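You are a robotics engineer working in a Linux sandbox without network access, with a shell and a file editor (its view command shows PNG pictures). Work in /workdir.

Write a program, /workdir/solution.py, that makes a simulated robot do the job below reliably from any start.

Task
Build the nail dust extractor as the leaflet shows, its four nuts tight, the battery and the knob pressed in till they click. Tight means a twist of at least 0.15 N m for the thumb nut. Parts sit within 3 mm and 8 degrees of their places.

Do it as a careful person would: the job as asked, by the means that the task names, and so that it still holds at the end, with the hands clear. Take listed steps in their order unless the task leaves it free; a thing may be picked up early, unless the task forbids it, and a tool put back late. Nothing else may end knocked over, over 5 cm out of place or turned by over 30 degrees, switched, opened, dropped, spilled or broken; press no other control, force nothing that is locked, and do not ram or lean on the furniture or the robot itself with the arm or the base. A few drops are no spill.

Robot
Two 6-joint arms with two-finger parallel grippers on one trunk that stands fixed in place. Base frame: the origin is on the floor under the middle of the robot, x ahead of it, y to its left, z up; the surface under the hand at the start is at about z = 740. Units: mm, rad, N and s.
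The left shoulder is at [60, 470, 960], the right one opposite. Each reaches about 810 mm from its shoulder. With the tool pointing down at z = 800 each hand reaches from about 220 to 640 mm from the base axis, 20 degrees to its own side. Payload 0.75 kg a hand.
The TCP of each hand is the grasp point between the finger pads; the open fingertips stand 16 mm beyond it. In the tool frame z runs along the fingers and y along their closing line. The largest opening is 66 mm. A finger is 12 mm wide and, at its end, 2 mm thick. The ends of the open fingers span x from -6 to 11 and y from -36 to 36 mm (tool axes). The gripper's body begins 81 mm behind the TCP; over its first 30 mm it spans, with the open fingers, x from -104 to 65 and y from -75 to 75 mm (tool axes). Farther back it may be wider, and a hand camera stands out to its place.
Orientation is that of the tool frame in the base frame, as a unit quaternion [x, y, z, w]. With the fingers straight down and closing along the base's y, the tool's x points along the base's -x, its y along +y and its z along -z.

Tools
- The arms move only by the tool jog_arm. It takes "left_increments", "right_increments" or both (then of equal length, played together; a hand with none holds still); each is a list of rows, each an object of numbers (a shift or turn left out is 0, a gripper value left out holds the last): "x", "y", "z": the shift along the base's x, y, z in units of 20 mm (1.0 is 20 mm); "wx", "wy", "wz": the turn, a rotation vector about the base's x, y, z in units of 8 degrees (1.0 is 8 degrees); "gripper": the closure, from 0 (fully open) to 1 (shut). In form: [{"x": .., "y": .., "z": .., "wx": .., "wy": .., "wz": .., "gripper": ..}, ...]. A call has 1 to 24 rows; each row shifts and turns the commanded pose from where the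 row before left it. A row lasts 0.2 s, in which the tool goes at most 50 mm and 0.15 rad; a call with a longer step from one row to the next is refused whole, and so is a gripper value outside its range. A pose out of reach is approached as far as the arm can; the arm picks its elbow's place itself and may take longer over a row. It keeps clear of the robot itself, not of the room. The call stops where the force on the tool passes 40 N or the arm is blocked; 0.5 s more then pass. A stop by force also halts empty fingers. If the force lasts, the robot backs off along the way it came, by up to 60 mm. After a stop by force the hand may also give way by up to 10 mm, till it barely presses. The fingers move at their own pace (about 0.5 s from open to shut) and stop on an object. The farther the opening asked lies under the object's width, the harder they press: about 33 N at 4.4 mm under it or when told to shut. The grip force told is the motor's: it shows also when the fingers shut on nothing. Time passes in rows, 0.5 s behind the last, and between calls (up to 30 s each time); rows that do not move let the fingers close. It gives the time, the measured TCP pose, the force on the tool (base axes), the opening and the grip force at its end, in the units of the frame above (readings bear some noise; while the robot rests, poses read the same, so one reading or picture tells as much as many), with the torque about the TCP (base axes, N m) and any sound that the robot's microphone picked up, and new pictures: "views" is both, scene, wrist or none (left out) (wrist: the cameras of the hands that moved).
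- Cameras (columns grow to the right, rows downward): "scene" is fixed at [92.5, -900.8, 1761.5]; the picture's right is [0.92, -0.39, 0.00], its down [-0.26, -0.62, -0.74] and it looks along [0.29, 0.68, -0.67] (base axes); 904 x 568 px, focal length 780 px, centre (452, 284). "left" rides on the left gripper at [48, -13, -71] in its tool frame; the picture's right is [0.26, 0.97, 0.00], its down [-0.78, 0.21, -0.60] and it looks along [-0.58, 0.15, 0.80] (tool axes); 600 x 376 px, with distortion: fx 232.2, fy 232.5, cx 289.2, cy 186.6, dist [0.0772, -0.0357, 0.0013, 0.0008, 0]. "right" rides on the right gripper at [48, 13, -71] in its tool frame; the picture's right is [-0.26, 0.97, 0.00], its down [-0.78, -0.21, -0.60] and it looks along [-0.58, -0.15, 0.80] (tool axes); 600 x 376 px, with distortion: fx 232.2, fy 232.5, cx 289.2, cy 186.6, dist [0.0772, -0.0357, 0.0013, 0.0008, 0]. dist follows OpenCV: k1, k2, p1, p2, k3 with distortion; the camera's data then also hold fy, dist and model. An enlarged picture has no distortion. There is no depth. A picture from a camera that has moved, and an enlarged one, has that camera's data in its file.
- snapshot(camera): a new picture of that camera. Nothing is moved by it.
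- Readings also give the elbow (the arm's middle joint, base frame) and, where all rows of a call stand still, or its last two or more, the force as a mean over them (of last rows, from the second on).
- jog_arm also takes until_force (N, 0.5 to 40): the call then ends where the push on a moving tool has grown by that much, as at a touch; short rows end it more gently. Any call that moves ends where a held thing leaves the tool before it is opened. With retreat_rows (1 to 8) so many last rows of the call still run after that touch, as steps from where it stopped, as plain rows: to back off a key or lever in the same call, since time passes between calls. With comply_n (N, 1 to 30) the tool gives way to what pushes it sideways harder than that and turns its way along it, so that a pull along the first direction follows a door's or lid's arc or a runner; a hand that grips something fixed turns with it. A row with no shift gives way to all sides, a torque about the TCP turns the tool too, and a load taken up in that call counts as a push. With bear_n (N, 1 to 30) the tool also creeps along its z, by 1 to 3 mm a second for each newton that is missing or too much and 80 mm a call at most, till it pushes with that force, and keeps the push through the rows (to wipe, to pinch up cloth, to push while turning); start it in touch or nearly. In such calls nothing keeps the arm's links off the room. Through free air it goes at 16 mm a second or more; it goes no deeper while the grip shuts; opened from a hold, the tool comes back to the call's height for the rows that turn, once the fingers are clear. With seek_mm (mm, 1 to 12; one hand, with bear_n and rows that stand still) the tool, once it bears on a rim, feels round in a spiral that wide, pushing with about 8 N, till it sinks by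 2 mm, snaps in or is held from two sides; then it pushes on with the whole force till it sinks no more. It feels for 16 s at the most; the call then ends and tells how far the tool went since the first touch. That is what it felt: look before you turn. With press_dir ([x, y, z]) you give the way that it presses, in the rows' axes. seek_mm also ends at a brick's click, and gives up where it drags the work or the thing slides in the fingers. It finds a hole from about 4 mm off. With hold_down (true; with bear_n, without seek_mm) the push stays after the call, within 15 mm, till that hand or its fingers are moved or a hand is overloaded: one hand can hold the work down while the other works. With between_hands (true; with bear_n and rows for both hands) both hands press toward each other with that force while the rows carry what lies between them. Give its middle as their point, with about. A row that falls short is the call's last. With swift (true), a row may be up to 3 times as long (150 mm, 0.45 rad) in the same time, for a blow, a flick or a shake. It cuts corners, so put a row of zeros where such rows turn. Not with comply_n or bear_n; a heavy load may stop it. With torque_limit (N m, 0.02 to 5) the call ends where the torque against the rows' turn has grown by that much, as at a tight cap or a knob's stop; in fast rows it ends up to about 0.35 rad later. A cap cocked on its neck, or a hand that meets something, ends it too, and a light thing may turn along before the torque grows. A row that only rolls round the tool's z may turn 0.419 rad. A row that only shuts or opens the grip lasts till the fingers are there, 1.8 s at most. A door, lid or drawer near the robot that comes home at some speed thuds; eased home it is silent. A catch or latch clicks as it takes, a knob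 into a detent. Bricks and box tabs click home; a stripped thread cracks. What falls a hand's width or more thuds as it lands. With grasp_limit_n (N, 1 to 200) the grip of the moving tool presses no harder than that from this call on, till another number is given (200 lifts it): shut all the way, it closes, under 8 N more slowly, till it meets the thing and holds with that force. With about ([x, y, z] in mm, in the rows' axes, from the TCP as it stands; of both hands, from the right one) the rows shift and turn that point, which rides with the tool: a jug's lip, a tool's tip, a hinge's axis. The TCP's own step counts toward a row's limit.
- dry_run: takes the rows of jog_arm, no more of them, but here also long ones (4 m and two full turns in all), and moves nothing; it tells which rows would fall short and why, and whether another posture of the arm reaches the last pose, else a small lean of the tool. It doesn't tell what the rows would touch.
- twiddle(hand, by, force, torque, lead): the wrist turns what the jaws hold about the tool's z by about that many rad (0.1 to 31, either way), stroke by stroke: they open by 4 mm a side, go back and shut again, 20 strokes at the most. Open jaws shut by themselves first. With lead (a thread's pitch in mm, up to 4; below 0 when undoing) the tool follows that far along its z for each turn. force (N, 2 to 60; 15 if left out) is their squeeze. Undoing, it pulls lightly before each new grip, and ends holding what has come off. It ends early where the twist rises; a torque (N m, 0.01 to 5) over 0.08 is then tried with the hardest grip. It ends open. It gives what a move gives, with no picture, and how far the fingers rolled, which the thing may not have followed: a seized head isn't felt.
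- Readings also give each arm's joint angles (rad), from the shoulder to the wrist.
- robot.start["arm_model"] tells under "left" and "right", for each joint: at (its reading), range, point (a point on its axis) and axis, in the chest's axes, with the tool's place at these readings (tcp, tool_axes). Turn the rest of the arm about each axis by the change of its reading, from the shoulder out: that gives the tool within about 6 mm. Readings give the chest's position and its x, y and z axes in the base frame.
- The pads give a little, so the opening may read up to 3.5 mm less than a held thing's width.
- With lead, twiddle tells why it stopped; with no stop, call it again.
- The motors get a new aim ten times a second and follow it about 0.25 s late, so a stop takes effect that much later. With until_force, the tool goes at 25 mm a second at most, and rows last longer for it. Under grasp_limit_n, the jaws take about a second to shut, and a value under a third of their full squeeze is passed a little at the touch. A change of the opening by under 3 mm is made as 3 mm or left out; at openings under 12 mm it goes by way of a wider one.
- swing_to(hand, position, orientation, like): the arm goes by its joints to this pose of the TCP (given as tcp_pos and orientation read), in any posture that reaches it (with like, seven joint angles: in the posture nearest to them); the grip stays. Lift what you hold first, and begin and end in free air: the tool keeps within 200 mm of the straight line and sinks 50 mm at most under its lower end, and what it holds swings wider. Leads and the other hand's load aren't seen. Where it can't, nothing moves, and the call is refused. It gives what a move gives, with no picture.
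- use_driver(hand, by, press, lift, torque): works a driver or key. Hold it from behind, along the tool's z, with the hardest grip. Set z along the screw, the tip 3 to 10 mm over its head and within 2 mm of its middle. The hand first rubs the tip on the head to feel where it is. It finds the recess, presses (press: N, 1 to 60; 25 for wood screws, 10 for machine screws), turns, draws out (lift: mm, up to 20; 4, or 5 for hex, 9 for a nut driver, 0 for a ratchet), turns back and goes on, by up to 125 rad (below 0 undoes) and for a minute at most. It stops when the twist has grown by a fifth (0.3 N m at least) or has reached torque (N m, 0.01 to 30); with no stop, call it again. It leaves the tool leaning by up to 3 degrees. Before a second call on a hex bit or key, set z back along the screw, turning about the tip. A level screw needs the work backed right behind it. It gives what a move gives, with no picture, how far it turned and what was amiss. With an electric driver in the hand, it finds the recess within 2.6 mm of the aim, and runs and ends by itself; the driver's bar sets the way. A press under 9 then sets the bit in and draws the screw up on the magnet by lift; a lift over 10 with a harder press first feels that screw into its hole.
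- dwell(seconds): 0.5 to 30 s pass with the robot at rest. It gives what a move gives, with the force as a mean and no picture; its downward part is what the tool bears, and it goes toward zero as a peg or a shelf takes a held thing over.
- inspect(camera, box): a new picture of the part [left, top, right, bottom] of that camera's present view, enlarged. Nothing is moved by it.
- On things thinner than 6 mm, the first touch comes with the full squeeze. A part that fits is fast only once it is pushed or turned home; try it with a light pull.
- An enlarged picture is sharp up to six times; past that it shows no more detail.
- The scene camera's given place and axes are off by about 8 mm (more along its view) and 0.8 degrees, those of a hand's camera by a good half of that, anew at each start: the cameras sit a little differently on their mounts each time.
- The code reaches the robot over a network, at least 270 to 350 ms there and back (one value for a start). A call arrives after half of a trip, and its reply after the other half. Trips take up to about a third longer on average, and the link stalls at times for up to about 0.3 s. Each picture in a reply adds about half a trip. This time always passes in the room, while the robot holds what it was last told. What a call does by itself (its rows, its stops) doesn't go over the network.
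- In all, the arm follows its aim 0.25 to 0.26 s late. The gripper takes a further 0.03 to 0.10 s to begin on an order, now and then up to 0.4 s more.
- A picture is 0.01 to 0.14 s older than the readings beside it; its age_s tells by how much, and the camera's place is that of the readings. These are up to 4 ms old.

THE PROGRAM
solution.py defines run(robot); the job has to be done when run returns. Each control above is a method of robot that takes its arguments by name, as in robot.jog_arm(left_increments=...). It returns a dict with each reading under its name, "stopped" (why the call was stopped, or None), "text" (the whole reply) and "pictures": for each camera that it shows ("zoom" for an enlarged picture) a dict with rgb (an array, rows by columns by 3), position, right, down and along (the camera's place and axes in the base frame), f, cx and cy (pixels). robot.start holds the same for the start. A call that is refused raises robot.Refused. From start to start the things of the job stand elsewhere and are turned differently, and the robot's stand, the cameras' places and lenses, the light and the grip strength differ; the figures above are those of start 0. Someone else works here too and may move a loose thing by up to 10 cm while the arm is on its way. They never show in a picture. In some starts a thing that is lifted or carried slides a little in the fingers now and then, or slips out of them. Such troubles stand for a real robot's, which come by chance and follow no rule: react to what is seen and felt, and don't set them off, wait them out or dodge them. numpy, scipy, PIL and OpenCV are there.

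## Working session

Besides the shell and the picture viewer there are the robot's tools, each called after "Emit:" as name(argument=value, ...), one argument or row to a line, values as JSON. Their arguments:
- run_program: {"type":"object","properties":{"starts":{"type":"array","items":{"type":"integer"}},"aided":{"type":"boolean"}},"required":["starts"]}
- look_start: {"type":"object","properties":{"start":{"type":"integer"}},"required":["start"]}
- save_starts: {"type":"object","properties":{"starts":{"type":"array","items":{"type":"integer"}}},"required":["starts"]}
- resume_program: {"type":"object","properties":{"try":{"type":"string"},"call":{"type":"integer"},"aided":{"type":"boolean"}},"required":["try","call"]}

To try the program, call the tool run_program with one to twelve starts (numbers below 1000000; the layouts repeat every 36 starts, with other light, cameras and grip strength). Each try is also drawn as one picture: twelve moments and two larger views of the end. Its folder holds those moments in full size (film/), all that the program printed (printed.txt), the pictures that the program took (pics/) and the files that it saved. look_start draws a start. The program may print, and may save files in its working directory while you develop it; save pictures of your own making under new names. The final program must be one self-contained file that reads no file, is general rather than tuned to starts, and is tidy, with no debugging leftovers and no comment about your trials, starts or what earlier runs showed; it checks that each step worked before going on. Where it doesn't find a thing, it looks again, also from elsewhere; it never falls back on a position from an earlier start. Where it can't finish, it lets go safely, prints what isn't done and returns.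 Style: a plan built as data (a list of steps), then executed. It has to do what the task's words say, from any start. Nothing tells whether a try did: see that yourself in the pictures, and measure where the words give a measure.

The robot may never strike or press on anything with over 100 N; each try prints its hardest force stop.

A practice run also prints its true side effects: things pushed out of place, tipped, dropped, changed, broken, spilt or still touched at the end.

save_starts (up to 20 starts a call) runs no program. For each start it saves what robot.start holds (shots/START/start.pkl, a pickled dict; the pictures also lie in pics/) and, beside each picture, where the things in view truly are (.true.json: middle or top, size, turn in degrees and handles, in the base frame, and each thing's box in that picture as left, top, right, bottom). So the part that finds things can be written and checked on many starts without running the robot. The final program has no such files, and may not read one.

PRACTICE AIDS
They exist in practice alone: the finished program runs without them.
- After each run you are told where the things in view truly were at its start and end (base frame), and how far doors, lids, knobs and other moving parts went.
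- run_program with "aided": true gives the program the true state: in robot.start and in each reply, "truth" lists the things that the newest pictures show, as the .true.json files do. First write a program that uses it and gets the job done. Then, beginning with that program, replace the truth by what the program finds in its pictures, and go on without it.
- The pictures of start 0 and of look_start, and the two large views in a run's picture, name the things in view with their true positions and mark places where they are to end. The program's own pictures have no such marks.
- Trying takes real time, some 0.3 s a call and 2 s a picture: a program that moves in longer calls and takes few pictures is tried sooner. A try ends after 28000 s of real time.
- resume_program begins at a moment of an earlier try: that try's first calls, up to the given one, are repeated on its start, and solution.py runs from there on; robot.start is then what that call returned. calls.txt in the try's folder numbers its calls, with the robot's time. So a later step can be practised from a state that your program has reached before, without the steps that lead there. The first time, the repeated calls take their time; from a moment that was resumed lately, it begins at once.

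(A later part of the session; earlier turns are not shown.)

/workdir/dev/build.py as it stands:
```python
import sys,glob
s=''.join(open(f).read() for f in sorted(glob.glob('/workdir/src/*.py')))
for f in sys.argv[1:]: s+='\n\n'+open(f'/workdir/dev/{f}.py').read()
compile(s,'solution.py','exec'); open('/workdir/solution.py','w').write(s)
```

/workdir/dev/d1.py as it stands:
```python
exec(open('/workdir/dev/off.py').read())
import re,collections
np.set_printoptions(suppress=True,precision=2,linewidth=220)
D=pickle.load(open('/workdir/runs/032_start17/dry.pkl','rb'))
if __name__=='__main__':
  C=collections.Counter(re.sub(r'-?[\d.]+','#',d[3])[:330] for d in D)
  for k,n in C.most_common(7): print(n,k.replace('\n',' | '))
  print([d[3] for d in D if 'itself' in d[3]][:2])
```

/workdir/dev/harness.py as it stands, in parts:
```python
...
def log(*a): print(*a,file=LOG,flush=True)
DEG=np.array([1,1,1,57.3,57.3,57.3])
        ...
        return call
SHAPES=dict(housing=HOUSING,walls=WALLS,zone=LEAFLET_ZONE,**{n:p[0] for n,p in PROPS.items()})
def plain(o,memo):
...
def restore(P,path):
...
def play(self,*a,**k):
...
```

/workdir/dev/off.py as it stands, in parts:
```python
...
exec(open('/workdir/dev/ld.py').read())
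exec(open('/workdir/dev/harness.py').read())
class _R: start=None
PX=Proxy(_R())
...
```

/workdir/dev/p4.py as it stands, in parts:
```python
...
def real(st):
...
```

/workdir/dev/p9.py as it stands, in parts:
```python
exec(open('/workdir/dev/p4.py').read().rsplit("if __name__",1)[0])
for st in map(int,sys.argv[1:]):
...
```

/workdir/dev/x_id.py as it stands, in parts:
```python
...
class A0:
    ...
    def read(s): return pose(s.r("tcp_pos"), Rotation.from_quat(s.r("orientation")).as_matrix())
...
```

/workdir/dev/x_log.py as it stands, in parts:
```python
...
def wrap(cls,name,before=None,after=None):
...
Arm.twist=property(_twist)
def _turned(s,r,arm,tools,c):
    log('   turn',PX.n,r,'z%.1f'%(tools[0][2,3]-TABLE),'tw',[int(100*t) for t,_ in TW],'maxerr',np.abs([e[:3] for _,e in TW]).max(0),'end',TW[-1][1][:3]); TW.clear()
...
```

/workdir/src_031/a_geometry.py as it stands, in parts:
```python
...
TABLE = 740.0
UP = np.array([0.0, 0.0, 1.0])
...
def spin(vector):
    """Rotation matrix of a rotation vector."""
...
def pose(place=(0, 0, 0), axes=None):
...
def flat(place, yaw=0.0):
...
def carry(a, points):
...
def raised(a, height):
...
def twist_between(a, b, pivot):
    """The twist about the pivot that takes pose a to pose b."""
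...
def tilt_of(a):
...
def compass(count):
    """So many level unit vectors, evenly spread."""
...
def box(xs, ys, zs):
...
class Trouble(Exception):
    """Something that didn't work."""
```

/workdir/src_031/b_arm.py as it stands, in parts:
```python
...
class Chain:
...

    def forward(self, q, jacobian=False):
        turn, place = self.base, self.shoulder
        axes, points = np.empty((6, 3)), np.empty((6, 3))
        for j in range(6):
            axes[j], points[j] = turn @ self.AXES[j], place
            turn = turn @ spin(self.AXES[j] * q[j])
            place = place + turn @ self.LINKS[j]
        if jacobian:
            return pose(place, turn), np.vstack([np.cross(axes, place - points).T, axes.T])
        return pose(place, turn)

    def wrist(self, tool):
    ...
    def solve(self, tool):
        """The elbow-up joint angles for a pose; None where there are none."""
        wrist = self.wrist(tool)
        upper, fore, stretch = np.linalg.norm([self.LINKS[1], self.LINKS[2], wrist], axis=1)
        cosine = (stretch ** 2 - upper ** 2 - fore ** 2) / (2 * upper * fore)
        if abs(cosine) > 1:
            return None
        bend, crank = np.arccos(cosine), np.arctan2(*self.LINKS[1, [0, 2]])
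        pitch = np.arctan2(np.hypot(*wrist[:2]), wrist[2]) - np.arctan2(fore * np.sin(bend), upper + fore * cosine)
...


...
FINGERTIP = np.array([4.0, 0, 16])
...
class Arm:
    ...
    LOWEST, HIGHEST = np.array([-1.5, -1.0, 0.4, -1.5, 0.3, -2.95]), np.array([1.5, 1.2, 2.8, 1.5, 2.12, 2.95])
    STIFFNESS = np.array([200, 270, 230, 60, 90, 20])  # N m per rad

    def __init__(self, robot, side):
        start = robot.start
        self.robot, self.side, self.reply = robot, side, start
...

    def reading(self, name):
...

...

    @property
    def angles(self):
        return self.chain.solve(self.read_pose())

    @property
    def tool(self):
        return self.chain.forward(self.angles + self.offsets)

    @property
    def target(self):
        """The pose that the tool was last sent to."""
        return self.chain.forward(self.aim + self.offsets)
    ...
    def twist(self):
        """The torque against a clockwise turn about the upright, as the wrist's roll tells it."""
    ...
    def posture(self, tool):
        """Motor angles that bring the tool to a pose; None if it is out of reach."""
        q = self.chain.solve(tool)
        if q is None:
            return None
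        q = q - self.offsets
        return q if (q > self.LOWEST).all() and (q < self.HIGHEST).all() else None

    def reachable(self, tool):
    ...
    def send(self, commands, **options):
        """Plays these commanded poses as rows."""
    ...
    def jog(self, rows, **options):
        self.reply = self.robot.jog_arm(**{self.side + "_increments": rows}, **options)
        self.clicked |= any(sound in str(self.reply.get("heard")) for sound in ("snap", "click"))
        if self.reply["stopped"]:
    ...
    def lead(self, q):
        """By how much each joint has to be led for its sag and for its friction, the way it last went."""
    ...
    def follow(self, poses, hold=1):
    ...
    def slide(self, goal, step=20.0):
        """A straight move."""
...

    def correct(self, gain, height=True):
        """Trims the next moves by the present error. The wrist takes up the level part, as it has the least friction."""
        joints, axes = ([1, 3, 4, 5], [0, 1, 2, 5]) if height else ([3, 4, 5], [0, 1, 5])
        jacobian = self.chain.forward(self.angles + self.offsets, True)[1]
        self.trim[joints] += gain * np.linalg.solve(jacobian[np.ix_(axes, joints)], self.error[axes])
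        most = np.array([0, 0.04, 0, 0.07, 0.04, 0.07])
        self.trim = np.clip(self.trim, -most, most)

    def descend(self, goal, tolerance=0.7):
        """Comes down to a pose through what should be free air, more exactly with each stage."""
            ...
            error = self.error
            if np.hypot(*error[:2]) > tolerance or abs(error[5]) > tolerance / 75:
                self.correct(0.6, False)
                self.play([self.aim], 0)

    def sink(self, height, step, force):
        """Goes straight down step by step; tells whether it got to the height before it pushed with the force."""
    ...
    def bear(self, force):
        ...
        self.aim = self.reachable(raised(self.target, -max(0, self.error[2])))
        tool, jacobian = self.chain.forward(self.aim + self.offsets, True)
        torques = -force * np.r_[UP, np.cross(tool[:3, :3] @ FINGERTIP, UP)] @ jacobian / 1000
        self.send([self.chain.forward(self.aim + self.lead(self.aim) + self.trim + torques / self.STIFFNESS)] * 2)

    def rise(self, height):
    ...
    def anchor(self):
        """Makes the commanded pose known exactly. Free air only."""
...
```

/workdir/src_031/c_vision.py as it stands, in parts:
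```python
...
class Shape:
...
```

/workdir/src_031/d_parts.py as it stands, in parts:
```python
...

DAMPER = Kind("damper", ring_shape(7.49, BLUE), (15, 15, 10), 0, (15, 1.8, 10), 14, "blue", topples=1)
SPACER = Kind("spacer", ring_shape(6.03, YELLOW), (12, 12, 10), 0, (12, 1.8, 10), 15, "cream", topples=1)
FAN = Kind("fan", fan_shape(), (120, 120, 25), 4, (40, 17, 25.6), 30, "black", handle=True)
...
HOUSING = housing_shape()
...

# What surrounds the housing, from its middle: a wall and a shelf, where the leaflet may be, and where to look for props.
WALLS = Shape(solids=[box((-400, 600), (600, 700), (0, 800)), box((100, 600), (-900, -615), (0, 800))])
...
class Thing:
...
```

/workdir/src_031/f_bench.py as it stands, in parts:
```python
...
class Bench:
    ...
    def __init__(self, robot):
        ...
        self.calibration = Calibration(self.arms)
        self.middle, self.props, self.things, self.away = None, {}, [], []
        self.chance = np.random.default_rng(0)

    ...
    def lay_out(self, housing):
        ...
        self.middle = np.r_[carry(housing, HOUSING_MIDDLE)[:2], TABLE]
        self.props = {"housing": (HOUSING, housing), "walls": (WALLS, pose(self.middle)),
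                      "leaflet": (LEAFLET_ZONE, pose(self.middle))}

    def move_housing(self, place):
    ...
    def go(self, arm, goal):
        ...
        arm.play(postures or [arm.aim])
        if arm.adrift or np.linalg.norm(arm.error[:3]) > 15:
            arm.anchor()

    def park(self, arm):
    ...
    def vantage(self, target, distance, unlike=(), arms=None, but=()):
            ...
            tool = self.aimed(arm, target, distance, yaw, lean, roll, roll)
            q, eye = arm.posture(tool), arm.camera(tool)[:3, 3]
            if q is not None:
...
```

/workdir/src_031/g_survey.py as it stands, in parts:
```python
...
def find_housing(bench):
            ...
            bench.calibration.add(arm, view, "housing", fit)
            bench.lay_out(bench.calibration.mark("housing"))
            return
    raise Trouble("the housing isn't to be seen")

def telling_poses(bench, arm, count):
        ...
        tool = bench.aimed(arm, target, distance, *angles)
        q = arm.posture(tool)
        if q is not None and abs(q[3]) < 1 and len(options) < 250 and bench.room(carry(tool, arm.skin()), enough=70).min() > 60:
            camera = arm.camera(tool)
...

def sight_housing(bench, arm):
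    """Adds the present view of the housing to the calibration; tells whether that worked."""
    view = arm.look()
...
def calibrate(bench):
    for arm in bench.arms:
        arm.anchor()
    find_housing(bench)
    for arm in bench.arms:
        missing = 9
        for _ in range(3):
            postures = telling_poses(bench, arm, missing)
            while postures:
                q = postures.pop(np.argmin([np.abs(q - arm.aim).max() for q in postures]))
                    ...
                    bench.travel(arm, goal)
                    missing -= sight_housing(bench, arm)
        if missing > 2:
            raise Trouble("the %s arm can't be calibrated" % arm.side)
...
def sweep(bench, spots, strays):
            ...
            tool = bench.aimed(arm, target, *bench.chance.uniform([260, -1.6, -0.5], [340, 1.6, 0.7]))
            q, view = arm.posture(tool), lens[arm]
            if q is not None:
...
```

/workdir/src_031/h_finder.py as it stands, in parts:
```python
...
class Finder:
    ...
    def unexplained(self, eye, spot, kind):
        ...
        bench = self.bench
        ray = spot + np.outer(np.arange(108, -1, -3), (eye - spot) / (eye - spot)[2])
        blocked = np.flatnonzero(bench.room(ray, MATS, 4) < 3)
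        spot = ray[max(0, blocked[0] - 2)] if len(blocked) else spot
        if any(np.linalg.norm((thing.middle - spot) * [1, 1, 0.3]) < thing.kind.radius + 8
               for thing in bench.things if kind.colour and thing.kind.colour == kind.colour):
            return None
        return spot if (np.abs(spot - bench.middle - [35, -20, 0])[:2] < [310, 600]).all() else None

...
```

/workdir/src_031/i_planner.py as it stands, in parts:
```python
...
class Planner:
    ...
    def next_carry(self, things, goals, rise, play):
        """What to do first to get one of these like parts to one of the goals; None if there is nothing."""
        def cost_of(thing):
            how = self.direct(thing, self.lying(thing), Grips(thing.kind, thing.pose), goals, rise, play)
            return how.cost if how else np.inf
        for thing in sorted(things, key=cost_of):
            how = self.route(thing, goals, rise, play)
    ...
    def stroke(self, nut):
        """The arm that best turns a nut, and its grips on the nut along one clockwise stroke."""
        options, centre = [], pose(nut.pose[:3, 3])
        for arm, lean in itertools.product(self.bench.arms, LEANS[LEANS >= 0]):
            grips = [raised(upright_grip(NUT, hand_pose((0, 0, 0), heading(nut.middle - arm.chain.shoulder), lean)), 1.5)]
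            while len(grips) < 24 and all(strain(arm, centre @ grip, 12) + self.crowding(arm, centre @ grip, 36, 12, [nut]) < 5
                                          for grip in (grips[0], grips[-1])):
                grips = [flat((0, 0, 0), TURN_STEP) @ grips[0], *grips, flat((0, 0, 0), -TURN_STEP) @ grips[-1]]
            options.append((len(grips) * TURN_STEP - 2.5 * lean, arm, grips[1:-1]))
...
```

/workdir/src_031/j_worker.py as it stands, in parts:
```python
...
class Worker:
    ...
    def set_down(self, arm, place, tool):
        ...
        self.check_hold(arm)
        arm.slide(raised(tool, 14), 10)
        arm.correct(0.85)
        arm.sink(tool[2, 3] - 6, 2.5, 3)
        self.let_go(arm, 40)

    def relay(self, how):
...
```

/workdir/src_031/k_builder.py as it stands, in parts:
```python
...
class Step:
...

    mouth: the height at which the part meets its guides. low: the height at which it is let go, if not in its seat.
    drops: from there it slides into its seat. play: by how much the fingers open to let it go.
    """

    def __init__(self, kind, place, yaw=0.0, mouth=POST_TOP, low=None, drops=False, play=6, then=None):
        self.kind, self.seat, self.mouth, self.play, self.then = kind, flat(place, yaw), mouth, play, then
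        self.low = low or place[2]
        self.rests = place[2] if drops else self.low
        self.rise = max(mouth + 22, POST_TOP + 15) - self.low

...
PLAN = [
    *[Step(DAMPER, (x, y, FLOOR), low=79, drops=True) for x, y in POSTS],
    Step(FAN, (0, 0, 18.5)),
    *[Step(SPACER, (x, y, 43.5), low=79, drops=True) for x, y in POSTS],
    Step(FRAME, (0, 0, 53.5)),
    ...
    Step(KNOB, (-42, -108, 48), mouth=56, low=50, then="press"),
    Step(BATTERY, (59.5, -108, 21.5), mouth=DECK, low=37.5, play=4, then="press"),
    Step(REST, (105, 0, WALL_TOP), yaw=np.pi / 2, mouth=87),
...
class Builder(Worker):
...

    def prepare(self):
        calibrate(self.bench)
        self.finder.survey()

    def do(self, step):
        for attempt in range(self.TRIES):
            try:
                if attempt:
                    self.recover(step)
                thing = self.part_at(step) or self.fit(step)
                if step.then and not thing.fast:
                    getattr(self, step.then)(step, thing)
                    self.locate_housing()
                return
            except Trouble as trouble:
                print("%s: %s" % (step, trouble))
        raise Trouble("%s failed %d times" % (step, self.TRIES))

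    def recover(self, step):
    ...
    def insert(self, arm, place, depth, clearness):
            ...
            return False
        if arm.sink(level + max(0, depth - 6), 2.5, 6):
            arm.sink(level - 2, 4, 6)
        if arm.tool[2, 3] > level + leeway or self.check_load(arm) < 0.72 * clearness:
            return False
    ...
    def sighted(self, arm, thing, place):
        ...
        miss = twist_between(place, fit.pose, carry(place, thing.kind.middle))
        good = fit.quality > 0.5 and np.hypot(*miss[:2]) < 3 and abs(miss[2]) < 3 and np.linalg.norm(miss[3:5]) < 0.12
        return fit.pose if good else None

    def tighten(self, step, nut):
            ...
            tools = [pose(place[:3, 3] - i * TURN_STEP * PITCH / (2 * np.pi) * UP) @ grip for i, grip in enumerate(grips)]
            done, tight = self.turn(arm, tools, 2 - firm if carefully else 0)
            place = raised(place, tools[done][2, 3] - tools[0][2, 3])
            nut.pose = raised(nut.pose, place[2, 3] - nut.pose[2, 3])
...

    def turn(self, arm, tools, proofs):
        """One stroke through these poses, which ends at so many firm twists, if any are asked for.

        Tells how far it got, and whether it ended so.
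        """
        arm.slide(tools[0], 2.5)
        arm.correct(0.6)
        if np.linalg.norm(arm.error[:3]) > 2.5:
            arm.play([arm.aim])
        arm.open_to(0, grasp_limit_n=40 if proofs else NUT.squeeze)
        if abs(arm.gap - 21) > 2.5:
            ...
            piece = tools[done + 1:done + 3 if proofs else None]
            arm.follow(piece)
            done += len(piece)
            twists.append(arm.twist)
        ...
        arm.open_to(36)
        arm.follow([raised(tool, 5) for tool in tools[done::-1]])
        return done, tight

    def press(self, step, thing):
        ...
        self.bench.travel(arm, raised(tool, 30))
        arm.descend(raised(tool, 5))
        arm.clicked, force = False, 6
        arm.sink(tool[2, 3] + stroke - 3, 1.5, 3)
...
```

```bash
cd /workdir && cat dev/p4.py; cat dev/d2.py | head -40; grep -v '  fit\|TEXT' runs/031_start9/log.txt | tail -20 | cut -c1-200
```

```text
import os; os.environ['OPENBLAS_NUM_THREADS']='1'
exec(open('/workdir/dev/off.py').read()); cv2.setNumThreads(1)
exec(open('/workdir/dev/p2.py').read().split("def lean(T)")[1].join(['def lean(T)','']).split("if __name__")[0])
def real(st):
    f=sorted(glob.glob(f'/workdir/runs/*_start{st}/ck_00.pkl'))[-1]
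    return restore(PX,f).bench
if __name__=='__main__':
  for st in map(int,sys.argv[1:]):
    b=real(st); t0=time.time(); out=trial(b,False)
    print(st,b.middle[:2].round(),' '.join(out),'%.0fs'%(time.time()-t0),flush=True)
exec(open('/workdir/dev/d1.py').read().split('if __name__')[0])
S=hand_skin(66); bad=np.array(['short' in d[3] for d in D]); P=np.array([carry(d[2],S) for d in D])
res=[]
for X in range(150,250,5):
  for Z in range(790,900,5):
    d=np.maximum(P[...,0]-X,P[...,2]-Z).min(1); res.append((((d<0)!=bad).sum(),((d<0)&~bad).sum(),((d>=0)&bad).sum(),X,Z))
print(sorted(res)[:8]); print(sorted(r for r in res if r[2]==0)[:5]); print(sorted(r for r in res if r[2]<=3)[:5])
X,Z=sorted(res)[0][3:]
d=np.maximum(P[...,0]-X,P[...,2]-Z); 
for i in np.flatnonzero(bad&(d.min(1)>0)): print(D[i][0],D[i][2][:3,3].round(),D[i][1],d[i].min().round(),S[d[i].argmin()].round(),P[i,d[i].argmin()].round(),re.findall(r'by [\d.]+ mm',D[i][3]))
w=ck('031_start17','00'); a=w.bench.arms[0]
for f,k,side in (('031_start17',192,0),('031_start17',195,0),('031_start10',912,1),('031_start9',-1,0)):
    r=pickle.load(open(f'/workdir/runs/{f}/rec.pkl','rb'))[k]; a=w.bench.arms[side]
    for q in (r[2],r[5]): p=carry(a.chain.forward(q),S); print(f,np.maximum(p[:,0]-X,p[:,2]-Z).min().round(),end=' ')
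    print()
  File "solution.py", line 1163, in go
    arm.anchor()
    ~~~~~~~~~~^^
  File "solution.py", line 423, in anchor
    self.reply = self.robot.swing_to(hand=self.side, position=goal[:3, 3].tolist(),
                 ~~~~~~~~~~~~~~~~~~~^^^^^^^^^^^^^^^^^^^^^^^^^^^^^^^^^^^^^^^^^^^^^^^
                                     orientation=Rotation.from_matrix(goal[:3, :3]).as_quat().tolist(),
                                     ^^^^^^^^^^^^^^^^^^^^^^^^^^^^^^^^^^^^^^^^^^^^^^^^^^^^^^^^^^^^^^^^^^
                                     like=list(self.reading("joint angles")))
                                     ^^^^^^^^^^^^^^^^^^^^^^^^^^^^^^^^^^^^^^^^
  File "solution.py", line 2351, in call
    s.n+=1; r=f(**k); s.last=r
              ~^^^^^
    return self._answer()
           ~~~~~~~~~~~~^^
Refused: it found no way there; nothing moved
```

```bash
cd /workdir && cat > dev/pt.py <<'E'
def sub(f,a,b,n=1):
    p=f'/workdir/src/{f}.py' if '/' not in f else f; s=open(p).read()
    assert s.count(a)==n,(f,a[:60],s.count(a)); open(p,'w').write(s.replace(a,b))
E
python - <<'E'
exec(open('/workdir/dev/pt.py').read())
A='b_arm'
sub(A,'''    def forward(self, q, jacobian=False):
        turn, place = self.base, self.shoulder
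        axes, points = np.empty((6, 3)), np.empty((6, 3))
        for j in range(6):
            axes[j], points[j] = turn @ self.AXES[j], place
            turn = turn @ spin(self.AXES[j] * q[j])
            place = place + turn @ self.LINKS[j]
        if jacobian:
            return pose(place, turn), np.vstack([np.cross(axes, place - points).T, axes.T])
        return pose(place, turn)
''','''    def unfold(self, q):
        """The tool's pose, and each joint's axis and place."""
        turn, place = self.base, self.shoulder
        axes, places = np.empty((6, 3)), np.empty((6, 3))
        for j in range(6):
            axes[j], places[j] = turn @ self.AXES[j], place
            turn = turn @ spin(self.AXES[j] * q[j])
            place = place + turn @ self.LINKS[j]
        return pose(place, turn), axes, places

    def forward(self, q):
        return self.unfold(q)[0]

    def jacobian(self, q, point):
        """The twist about a point of the tool that each joint makes."""
        tool, axes, places = self.unfold(q)
        return np.vstack([np.cross(axes, carry(tool, point) - places).T, axes.T])
''')
sub(A,'''        """The elbow-up joint angles for a pose; None where there are none."""''','''        """The elbow-up joint angles for a pose; with a straight elbow if it is too far."""''')
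sub(A,'''        cosine = (stretch ** 2 - upper ** 2 - fore ** 2) / (2 * upper * fore)
        if abs(cosine) > 1:
            return None
''','''        cosine = np.clip((stretch ** 2 - upper ** 2 - fore ** 2) / (2 * upper * fore), -1, 1)
''')
sub(A,'''    @property
    def error(self):
        """The twist from where the tool is to where it was sent."""
        tool = self.tool
        return twist_between(tool, self.target, tool[:3, 3])
''','''    @property
    def point(self):
        """The point of the tool that has to be exact: its load's foot, or else its fingertips."""
        return FINGERTIP if self.load is None else self.grip[:3, 3]

    @property
    def error(self):
        """The twist about that point from where the tool is to where it was sent."""
        tool = self.tool
        return twist_between(tool, self.target, carry(tool, self.point))
''')
sub(A,'''        q = self.chain.solve(tool)
        if q is None:
            return None
        q = q - self.offsets
        return q if (q > self.LOWEST).all() and (q < self.HIGHEST).all() else None
''','''        q = self.chain.solve(tool) - self.offsets
        return q if (q > self.LOWEST).all() and (q < self.HIGHEST).all() else None

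    def easy_posture(self, tool):
        """The same, but not with the elbow all but straight, as the arm is then unsteady."""
        q = self.posture(tool)
        return q if q is not None and q[2] > self.EASY_ELBOW else None
''')
sub(A,'''  # N m per rad
''','''  # N m per rad
    EASY_ELBOW = 0.66
    HOVER = np.array([0, -0.018, 0, 0, 0, 0])  # lifts the hand by about a centimetre
''')
sub(A,'''        self.reply = self.robot.jog_arm(**{self.side + "_increments": rows}, **options)
        self.clicked |=''','''        self.note(self.robot.jog_arm(**{self.side + "_increments": rows}, **options))

    def note(self, reply):
        self.reply = reply
        self.clicked |=''')
sub(A,'''    def correct(self, gain, height=True):
        """Trims the next moves by the present error. The wrist takes up the level part, as it has the least friction."""
        joints, axes = ([1, 3, 4, 5], [0, 1, 2, 5]) if height else ([3, 4, 5], [0, 1, 5])
        jacobian = self.chain.forward(self.angles + self.offsets, True)[1]
        self.trim[joints] += gain * np.linalg.solve(jacobian[np.ix_(axes, joints)], self.error[axes])
        most = np.array([0, 0.04, 0, 0.07, 0.04, 0.07])
        self.trim = np.clip(self.trim, -most, most)
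''','''    def turns_for(self, twist, height):
        """Joint turns for a small twist. The wrist makes the level part, as it has the least friction."""
        joints, axes = ([1, 3, 4, 5], [0, 1, 2, 5]) if height else ([3, 4, 5], [0, 1, 5])
        jacobian, turns = self.chain.jacobian(self.angles + self.offsets, self.point), np.zeros(6)
        turns[joints] = np.linalg.solve(jacobian[np.ix_(axes, joints)], twist[axes])
        return turns

    def correct(self, gain, height=True):
        """Trims the next moves by the present error."""
        most = np.array([0, 0.04, 0, 0.07, 0.04, 0.07])
        self.trim = np.clip(self.trim + gain * self.turns_for(self.error, height), -most, most)

    def deflect(self, turns):
        """Commands the joints off their aim by each of these turns, one after the other."""
        self.send([self.chain.forward(self.aim + self.lead(self.aim) + self.trim + turn) for turn in turns])

    def wiggle(self, radius):
        """Circles once round the aim, as one feels for a hole."""
        shifts = [*radius * compass(10), radius * compass(1)[0], 0 * UP, 0 * UP]
        self.deflect([self.turns_for(np.r_[shift, 0, 0, 0], False) for shift in shifts])
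''')
sub(A,'''            if np.hypot(*error[:2]) > tolerance or abs(error[5]) > tolerance / 75:
                self.correct(0.6, False)
                self.play([self.aim], 0)
''','''            if self.push < 6 and (np.hypot(*error[:2]) > tolerance or abs(error[5]) > tolerance / 75):
                self.correct(0.6, False)
                self.play([self.aim], 0)
        if np.linalg.norm(self.error[:3]) > 9:
            self.adrift = True
            raise Trouble("the %s hand doesn't get where it is sent" % self.side)

    def dip(self, goal):
        """Comes down to a pose from a hover, by the shoulder alone, and over again while it misses."""
        q = self.reachable(goal)
        for _ in range(4):
            self.play([q + share * self.HOVER for share in (1, 1, 0.5, 0)])
            miss = np.linalg.norm(self.error[:3])
            self.correct(0.6)
            if miss < 2.2:
                break
''')
sub(A,'''        tool, jacobian = self.chain.forward(self.aim + self.offsets, True)
        torques = -force * np.r_[UP, np.cross(tool[:3, :3] @ FINGERTIP, UP)] @ jacobian / 1000
        self.send([self.chain.forward(self.aim + self.lead(self.aim) + self.trim + torques / self.STIFFNESS)] * 2)
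''','''        torques = -force * self.chain.jacobian(self.aim + self.offsets, FINGERTIP)[2] / 1000
        self.deflect([torques / self.STIFFNESS] * 2)
''')
sub(A,'''        self.reply = self.robot.swing_to(hand=self.side, position=goal[:3, 3].tolist(),
                                         orientation=Rotation.from_matrix(goal[:3, :3]).as_quat().tolist(),
                                         like=list(self.reading("joint angles")))
        self.command, self.adrift = goal, False
''','''        with contextlib.suppress(self.robot.Refused):
            self.note(self.robot.swing_to(hand=self.side, position=goal[:3, 3].tolist(),
                                          orientation=Rotation.from_matrix(goal[:3, :3]).as_quat().tolist(),
                                          like=list(self.reading("joint angles"))))
            self.command, self.adrift = goal, False
''')
D='d_parts'
sub(D,'''(15, 1.8, 10), 14''','''(15, 2.7, 10), 14''')
sub(D,'''(12, 1.8, 10), 15''','''(12, 2.7, 10), 15''')
sub(D,'''# What surrounds the housing''','''ROBOT_DECK = Shape(solids=[box((-300, 188), (-700, 700), (0, 838))])

# What surrounds the housing''')
B='f_bench'
sub(B,'''        self.middle, self.props, self.things, self.away = None, {}, [], []
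''','''        self.props = {"robot": (ROBOT_DECK, pose())}
        self.middle, self.things, self.away = None, [], []
''')
sub(B,'''        self.props = {"housing": (HOUSING, housing), "walls": (WALLS, pose(self.middle)),
                      "leaflet": (LEAFLET_ZONE, pose(self.middle))}
''','''        self.props.update(housing=(HOUSING, housing), walls=(WALLS, pose(self.middle)), leaflet=(LEAFLET_ZONE, pose(self.middle)))
''')
sub(B,'''        if arm.adrift or np.linalg.norm(arm.error[:3]) > 15:
            arm.anchor()
''','''        arm.adrift |= np.linalg.norm(arm.error[:3]) > 15
        if arm.adrift and arm.aim[2] > arm.EASY_ELBOW:
            arm.anchor()
''')
sub(B,'''q, eye = arm.posture(tool), arm''','''q, eye = arm.easy_posture(tool), arm''')
G='g_survey'
sub(G,'''        q = arm.posture(tool)
        if q is not None and abs(q[3])''','''        q = arm.easy_posture(tool)
        if q is not None and abs(q[3])''')
sub(G,'''q, view = arm.posture(tool), lens[arm]''','''q, view = arm.easy_posture(tool), lens[arm]''')
sub(G,'''    """Adds the present view of the housing to the calibration; tells whether that worked."""''','''    """Adds the present view of the housing to the calibration, if it shows well."""''')
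sub(G,'''        bench.lay_out(bench.calibration.mark("housing"))
    return merit(fit) > 0.48
''','''        bench.lay_out(bench.calibration.mark("housing"))
''')
sub(G,'''    for arm in bench.arms:
        arm.anchor()
    find_housing(bench)
    for arm in bench.arms:
        missing = 9
        for _ in range(3):
            postures = telling_poses(bench, arm, missing)
''','''    def missing():
        return 10 - sum(sighting[0] is arm for sighting in bench.calibration.sightings)

    for arm in bench.arms:
        arm.anchor()
    if not bench.calibration.marks:
        find_housing(bench)
    for arm in bench.arms:
        for _ in range(3):
            postures = telling_poses(bench, arm, missing())
''')
sub(G,'''                    missing -= sight_housing(bench, arm)
        if missing > 2:''','''                    sight_housing(bench, arm)
        if missing() > 3:''')
F='h_finder'
sub(F,'''        ray = spot + np.outer(np.arange(108, -1, -3), (eye - spot) / (eye - spot)[2])
        blocked = np.flatnonzero(bench.room(ray, MATS, 4) < 3)
        spot = ray[max(0, blocked[0] - 2)] if len(blocked) else spot
        if any(np.linalg.norm((thing.middle - spot) * [1, 1, 0.3]) < thing.kind.radius + 8
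               for thing in bench.things if kind.colour and thing.kind.colour == kind.colour):
            return None
''','''        ray = spot + np.outer(np.arange(108, -7, -3), (eye - spot) / (eye - spot)[2])
        if not bench.in_sight(eye, spot[None], {*bench.props, *bench.things} - {"leaflet"}).all() or any(
                np.linalg.norm(ray - thing.middle, axis=1).min() < thing.kind.radius + 7
                for thing in bench.things if kind.colour and thing.kind.colour == kind.colour):
            return None
        blocked = np.flatnonzero(bench.room(ray[:-2], MATS, 4) < 3)
        spot = ray[max(0, blocked[0] - 2)] if len(blocked) else spot
''')
P='i_planner'
sub(P,'''            return how.cost if how else np.inf
        for thing in sorted''','''            return thing.middle[2] < TABLE + 40, how.cost if how else np.inf
        for thing in sorted''')
sub(P,'''        """What to do first to get one of these like parts to one of the goals; None if there is nothing."""''',
'''        """What to do first to get one of these like parts to one of the goals; None if there is nothing.

        A part that lies on the housing comes first, and then the easiest.
        """''')
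sub(P,'''            while len(grips) < 24 and all(strain(arm, centre @ grip, 12) + self.crowding(arm, centre @ grip, 36, 12, [nut]) < 5
                                          for grip in (grips[0], grips[-1])):
''','''            while len(grips) < 24 and suits(centre @ grips[0]) and suits(centre @ grips[-1]):
''')
sub(P,'''        options, centre = [], pose(nut.pose[:3, 3])
''','''        def suits(tool):
            return arm.easy_posture(tool) is not None and strain(arm, tool, 12) + self.crowding(arm, tool, 36, 12, [nut]) < 5

        options, centre = [], pose(nut.pose[:3, 3])
''')
W='j_worker'
sub(W,'''        arm.slide(raised(tool, 14), 10)
        arm.correct(0.85)
        arm.sink(tool[2, 3] - 6, 2.5, 3)
        self.let_go(arm, 40)
''','''        arm.descend(raised(tool, 12), 3)
        arm.sink(tool[2, 3] - 6, 2.5, 3)
        arm.sink(tool[2, 3] + 3, 2.5, 8)
        self.let_go(arm, 40)
''')
K='k_builder'
sub(K,'''    mouth: the height at which the part meets its guides. low: the height at which it is let go, if not in its seat.
    drops: from there it slides into its seat. play: by how much the fingers open to let it go.
    """

    def __init__(self, kind, place, yaw=0.0, mouth=POST_TOP, low=None, drops=False, play=6, then=None):
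        self.kind, self.seat, self.mouth, self.play, self.then = kind, flat(place, yaw), mouth, play, then
        self.low = low or place[2]
        self.rests = place[2] if drops else self.low
''','''    mouth: the height at which the part meets its guides. low: the height at which it is let go, if not in its seat.
    rests: the height to which it slides from there. play: by how much the fingers open to let it go.
    """

    def __init__(self, kind, place, yaw=0.0, mouth=POST_TOP, low=None, rests=None, play=6, then=None):
        self.kind, self.seat, self.mouth, self.play, self.then = kind, flat(place, yaw), mouth, play, then
        self.low = low or place[2]
        self.rests = rests or self.low
''')
sub(K,'''FLOOR), low=79, drops=True)''','''FLOOR), low=79, rests=FLOOR)''')
sub(K,'''43.5), low=79, drops=True)''','''43.5), low=79, rests=43.5)''')
sub(K,'''low=37.5, play=4''','''low=37.5, rests=34.5, play=4''')
sub(K,'''    def prepare(self):
        calibrate(self.bench)
        self.finder.survey()

    def do(self, step):
        for attempt in range(self.TRIES):
            try:
                if attempt:
                    self.recover(step)
                thing = self.part_at(step) or self.fit(step)
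                if step.then and not thing.fast:
                    getattr(self, step.then)(step, thing)
                    self.locate_housing()
                return
            except Trouble as trouble:
                print("%s: %s" % (step, trouble))
        raise Trouble("%s failed %d times" % (step, self.TRIES))
''','''    def persist(self, name, action, recovery):
        """Tries an action several times, with a recovery after each failure."""
        for attempt in range(self.TRIES):
            try:
                if attempt:
                    recovery()
                return action()
            except (Trouble, self.bench.arms[0].robot.Refused) as trouble:
                print("%s: %s" % (name, trouble))
        raise Trouble("%s failed %d times" % (name, self.TRIES))

    def prepare(self):
        self.persist("the calibration", lambda: calibrate(self.bench), self.clear_hands)
        self.persist("the survey", self.finder.survey, self.clear_hands)

    def do(self, step):
        self.persist(step, lambda: self.complete(step), lambda: self.recover(step))

    def complete(self, step):
        thing = self.part_at(step) or self.fit(step)
        if step.then and not thing.fast:
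            getattr(self, step.then)(step, thing)
            self.locate_housing()
''')
sub(K,'''        if arm.sink(level + max(0, depth - 6), 2.5, 6):
            arm.sink(level - 2, 4, 6)
''','''        for radius in (2, 3.5, 5, None):
            if arm.sink(level + max(0, depth - 6), 2.5, 6):
                arm.sink(level - 2, 4, 6)
            if arm.tool[2, 3] < level + leeway or not radius:
                break
            arm.wiggle(radius)
''')
sub(K,'''        good = fit.quality > 0.5 and np.hypot(*miss[:2]) < 3 and abs(miss[2]) < 3 and np.linalg.norm(miss[3:5]) < 0.12
        return fit.pose if good else None
''','''        near = np.hypot(*miss[:2]) < 3 and abs(miss[2]) < (6.5 if thing.kind is BATTERY else 3)
        return fit.pose if fit.quality > 0.5 and near and np.linalg.norm(miss[3:5]) < 0.12 else None
''')
sub(K,'''            done, tight = self.turn(arm, tools, 2 - firm if carefully else 0)
''','''            done, tight = self.turn(arm, tools, 4 * (nut.turned < 4), 2 - firm if carefully else 0)
''')
sub(K,'''    def turn(self, arm, tools, proofs):
        """One stroke through these poses, which ends at so many firm twists, if any are asked for.

        Tells how far it got, and whether it ended so.
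        """
        arm.slide(tools[0], 2.5)
        arm.correct(0.6)
        if np.linalg.norm(arm.error[:3]) > 2.5:
            arm.play([arm.aim])
''','''    def turn(self, arm, tools, lower, proofs):
        """One stroke through these poses, aimed so much lower to bear on the nut.

        It ends at so many firm twists, if any are asked for. Tells how far it got, and whether it ended so.
        """
        arm.dip(tools[0])
''')
sub(K,'''            arm.follow(piece)
''','''            arm.follow([raised(tool, -lower) for tool in piece])
''')
sub(K,'''        arm.follow([raised(tool, 5) for tool in tools[done::-1]])
''','''        arm.play([arm.reachable(tool) + arm.HOVER for tool in tools[done::-1]])
''')
sub(K,'''        arm.descend(raised(tool, 5))
''','''        arm.descend(raised(tool, 8))
''')
sub('/workdir/dev/harness.py',"SHAPES=dict(housing=HOUSING,","SHAPES=dict(robot=ROBOT_DECK,housing=HOUSING,")
sub('/workdir/dev/p4.py',"    return restore(PX,f).bench","    b=restore(PX,f).bench; b.props['robot']=(ROBOT_DECK,pose()); return b")
sub('/workdir/dev/x_log.py',"def _turned(s,r,arm,tools,c):","def _turned(s,r,arm,tools,lo,c):")
E
cat >> dev/x_log.py <<'E'
wrap(Arm,'wiggle',lambda s,r: log('   wiggle',r,'z %.1f'%s.tool[2,3],'err',s.error*DEG,'push %.1f'%s.push))
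def _dipped(s,r,goal): log('   dip',PX.n,s.error[:3])
wrap(Arm,'dip',None,_dipped)
wrap(Arm,'descend',None,lambda s,r,g,t=0: log('   down',PX.n,s.error*DEG,'push %.1f'%s.push))
E
grep -n "forward(.*True)" src/*.py dev/x_log.py dev/harness.py; python dev/build.py harness x_log x_full && (timeout 570 python dev/p9.py 0 1 2 3 4 6 7 8 10 11 > out/pa.txt 2>&1 & timeout 570 python dev/p9.py 12 13 14 15 16 17 19 22 25 26 27 28 > out/pb.txt 2>&1; wait; cat out/pa.txt out/pb.txt)
```

```text
0 [509. 161.] shift [0. 0. 0.] [] 6s cR19/24*>L25/25 cR0/0>L25/25 gL50/50>L0/0 bR3/0>L20/20 6s
1 [468.  -2.] shift [-24.  -5.   0.] ['nut', 'damper', 'spacer'] 7s wall right 0  3s
2 [511.  51.] shift [0. 0. 0.] [] 17s cR24/30>L15/15 cR0/0>L15/15 nR0/0>L0/0 wR0/0>L35/35 23s
3 [460.  54.] shift [0. 0. 0.] [] 8s cR25/25>L20/20 cR0/0>L20/20 wR0/0>L20/20 11s
4 [457.  46.] shift [-24.   5.   0.] ['spacer'] 8s wall left 0 cR0/0>L20/20 wR0/0>L15/15 7s
6 [476. -15.] shift [0. 0. 0.] [] 7s wR30/30 7s
7 [459.  -1.] shift [-24.   5.   0.] ['nut'] 9s wall left 0 dL15/17>L40/24>L5/5 6s
8 [463.  94.] shift [0. 0. 0.] [] 8s dL45/45>L0/0 cR8/0>L5/5 cR9/0>L5/5 wR0/0>L10/10 11s
10 [502.  -1.] shift [-23.  10.   0.] [] 18s wall left 5 dL10/10>R20/20 sL15/15>R20/20 kR10/10>L15/15 bR0/0>L35/35 15s
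11 [504.  50.] shift [0. 0. 0.] [] 11s cR5/5>L0/0 cR40/40 nR2/0>L0/0 wR4/0>L35/35 15s
12 [510.  37.] shift [0. 0. 0.] [] 20s cR0/0>L25/25 nR3/0>L0/0 nR45/45>L10/10 wR2/0>L35/35 22s
13 [460. 200.] shift [0. 0. 0.] [] 54s cR17/0>L0/0 cR14/20>L0/0 nR0/0>L0/0 bFAIL[ -39. -345.] 9s
14 [468.   0.] shift [0. 0. 0.] [] 3s wR30/35 4s
15 [464. 206.] shift [0. 0. 0.] [] 4s cR10/10>L0/0 cR0/0>L0/0 bR1/0>L0/0 7s
16 [502.  42.] shift [-70.   0.   0.] ['damper', 'damper', 'spacer'] 5s wall left 0 cR26/35 wR40/40 7s
17 [437.   9.] shift [0. 0. 0.] [] 7s dL35/32>L5/5 kFAIL[ 198. -193.] 12s
19 [512.  49.] shift [0. 0. 0.] [] 16s cR0/0>L20/20 cR0/0>L20/20 wR6/0>L35/35 16s
22 [466.  98.] shift [0. 0. 0.] [] 21s cR15/15>L15/15 cR33/33*>L30/30 gR35/35 wR0/0>L10/10 22s
25 [491.   0.] shift [-100.    0.    0.] ['nut', 'spacer'] 6s wall right 0 dL45/45>L0/0 cR14/14*>R0/0 3s
26 [523.  12.] shift [-55.   0.   0.] ['nut', 'spacer', 'spacer'] 9s wall left 5 cR35/35 wR40/40 4s
27 [478.  -4.] shift [-64.  28.   0.] ['nut', 'nut', 'nut'] 7s wall left 0  5s
28 [507. 151.] shift [0. 0. 0.] [] 7s cR12/12*>L5/5 cR0/0>L5/5 gL50/50>L0/0 bR0/0>L20/20 wR0/0>L15/15 8s
```

```bash
cd /workdir && cat dev/map2.py; sed -n '/def lean/,$p' dev/p2.py; python dev/map2.py 13 17
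```

```text
exec(open('/workdir/dev/p4.py').read().rsplit("if __name__",1)[0]); exec(open('/workdir/dev/map.py').read())
cv2.imwrite('/workdir/out/map.png',np.vstack([topmap(real(int(s)),s) for s in sys.argv[1:]]))
def lean(T): return round(np.degrees(np.arccos(-T[2,2].clip(-1,1))))
def trial(b,verbose=True):
    out=[]; fake=b.middle*[0,0,1]+[300,0,60]
    for s in PLAN:
        if getattr(s,'action','fit')!='fit': continue
        k=s.kind; goal=b.housing@s.at(s.low); rise=max(s.mouth+22,POST_TOP+15)-s.low
        cand=[t for t in b.things if t.kind is k and not t.seated]; txt=k.name[0]
        if not cand: b.things.append(Thing(k,b.housing@s.seat)); b.things[-1].seated=True; continue
        for hop in range(4):
            how=Planner(b).next_carry(cand,k.alike(goal),rise,s.play)
            if not how: txt+='FAIL%s'%(cand[0].middle-b.middle*[1,1,0])[:2].round(); th=cand[0]; break
            th=how.thing; txt+='%s%d/%d'%(how.arm.side[0].upper(),lean(th.pose@how.grip),lean(how.goal@how.grip)); txt+='*'*int(how.span>how.width); th.pose=how.goal if how.stop is None else how.stop
            if how.stop is None: break
            txt+='>'
        th.pose=b.housing@s.seat; th.seated=True
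        if verbose or '>' in txt or 'FAIL' in txt or how.cost>3.5: out.append(txt)
    return out
if __name__=='__main__':
  for st in map(int,sys.argv[1:]):
    b=world(st); t0=time.time(); out=trial(b,False)
    print(st,b.middle[:2].round(),' '.join(out),'%.0fs'%(time.time()-t0),flush=True)
```

View /workdir/out/map.png

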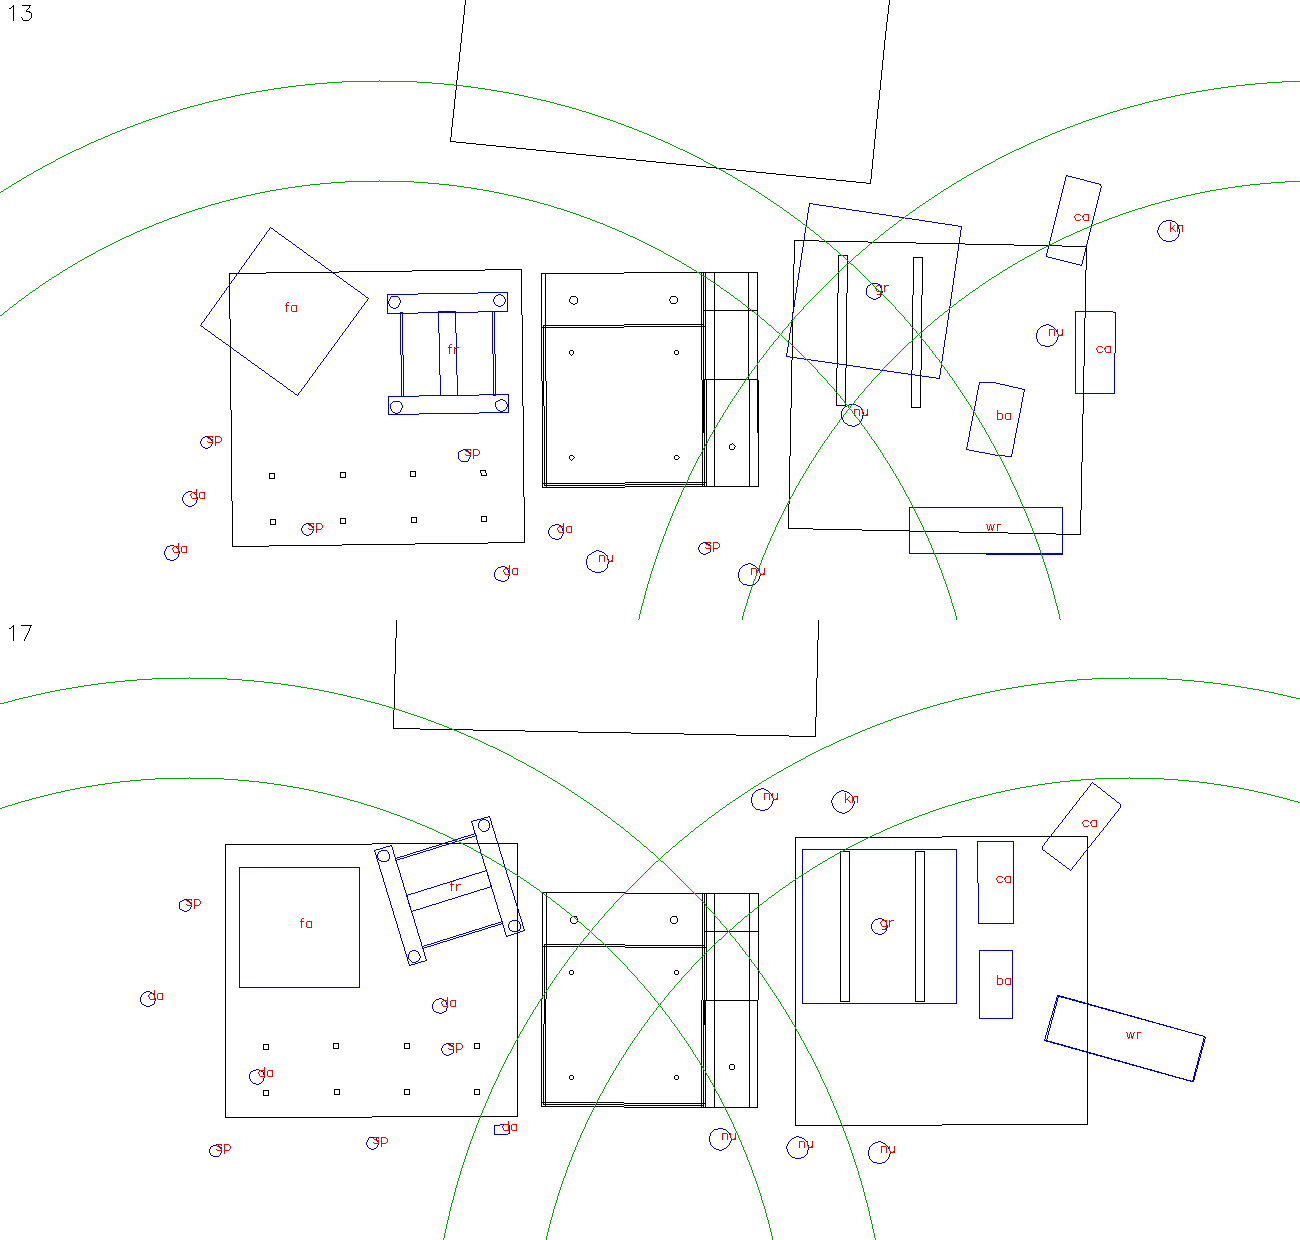

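```bash
cd /workdir && python - <<'E'
exec(open('/workdir/dev/p4.py').read().rsplit("if __name__",1)[0])
for st,k in((13,BATTERY),(17,KNOB)):
    b=real(st); t=b.loose(k)[0]; print(st,t.middle,np.degrees(tilt_of(t.pose)),(t.pose[:3,:3]*100).round(), b.props['leaflet'][1][:3,3], b.props['leaflet'][0] is LEAFLET_ZONE)
    print([(x.kind.name,x.middle.round(),round(np.degrees(tilt_of(x.pose)))) for x in b.things if x.kind in(KNOB,NUT)])
E
grep -v '  fit\|TEXT' runs/031_start13/log.txt | awk '/STEP 18/,/STEP 19/' | cut -c1-170 | head -30
```

```text
13 [ 421.1 -145.8  762.9] 160.3613828877962 [[ 98. -20.  -1.]
 [-19. -92. -34.]
 [  6.  33. -94.]] [677.9 189.  740. ] False
[('knob', array([ 609., -319.,  750.]), 0), ('nut', array([ 505., -198.,  756.]), 0), ('nut', array([265., 100., 748.]), 0), ('nut', array([425.,  -3., 756.]), 0), ('nut', array([279., 252., 747.]), 0)]
17 [ 635.  -183.6  745.4] 177.54841297438142 [[-100.   -0.   -4.]
 [   0.  100.   -2.]
 [   4.   -2. -100.]] [704.9  55.  740. ] False
[('nut', array([ 637., -103.,  747.]), 0), ('knob', array([ 635., -184.,  745.]), 178), ('nut', array([ 284., -220.,  747.]), 0), ('nut', array([ 289., -138.,  747.]), 0), ('nut', array([298., -61., 747.]), 0)]
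STEP 18 the battery at 60, -108 call 1514 real 2764 cpu 210
 TAKE wrist rest [ 309.7 -136.4  747.8] tilt 0 left lean 20->20 cost 1.5  [510.4 399.5 748. ] call 1514
   gap 45.8 19.4
 TROUBLE the wrist rest  call 1538
 EX 1542 [509.9 400.2 754.2] ['wrist rest'] ('wrist rest', array([510.7, 399.1, 749. ]), 'tilt 0')
 TAKE battery [ 421.3 -138.8  782.7] tilt 160 right lean 47->50 cost 10.8  [ 378.6 -136.   782. ] call 1542
 TROUBLE the battery isn't where it was call 1546
 RECOVER call 1546
 EX 1554 [ 421.1 -145.8  743. ] ['battery'] ('battery', array([ 417.4, -166.9,  764.7]), 'tilt 90')
 TAKE battery [ 417.4 -166.9  764.7] tilt 90 right lean 40->50 cost 10.3  [ 435.4 -121.5  782. ] call 1554
   gap 41.5 33.1
 TROUBLE the battery  call 1582
 EX 1586 [437.2 -97.2 753.1] ['battery'] ('battery', array([ 435.4, -118.5,  782.6]), 'tilt 90')
 TAKE battery [ 435.4 -118.5  782.6] tilt 90 left lean 45->45 cost 4.8  [460.4 474.5 748. ] call 1586
   gap 33.5 33.6
 TROUBLE the battery  call 1610
 EX 1614 [464.2 477.4 755.1] ['battery'] ('battery', array([461.3, 476.3, 749.1]), 'tilt 0')
 TAKE battery [461.3 476.3 749.1] tilt 0 left lean 0->0 cost 0.4  True call 1614
   gap 33.5 32.8
   load q0.88 tilt 0.5
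   load q0.76 tilt 2.1
   housing q0.77 76 [0. 0. 0. 0. 0. 0.]
   insert False over 7.1 err [-2.7 -1.  -6.   0.9  0.3 -0.4] push 7.5 call 1642
   load q0.76 tilt 0.2
   housing q0.66 43 [0. 0. 0. 0. 0. 0.]
   load q0.85 tilt 8.8
   insert False over 5.3 err [-3.3 -1.5 -7.6  0.9 -0.  -0.6] push 6.2 call 1659
   load q0.80 tilt 1.0
   housing q0.78 67 [0. 0. 0. 0. 0. 0.]
   load q0.79 tilt 0.9
```

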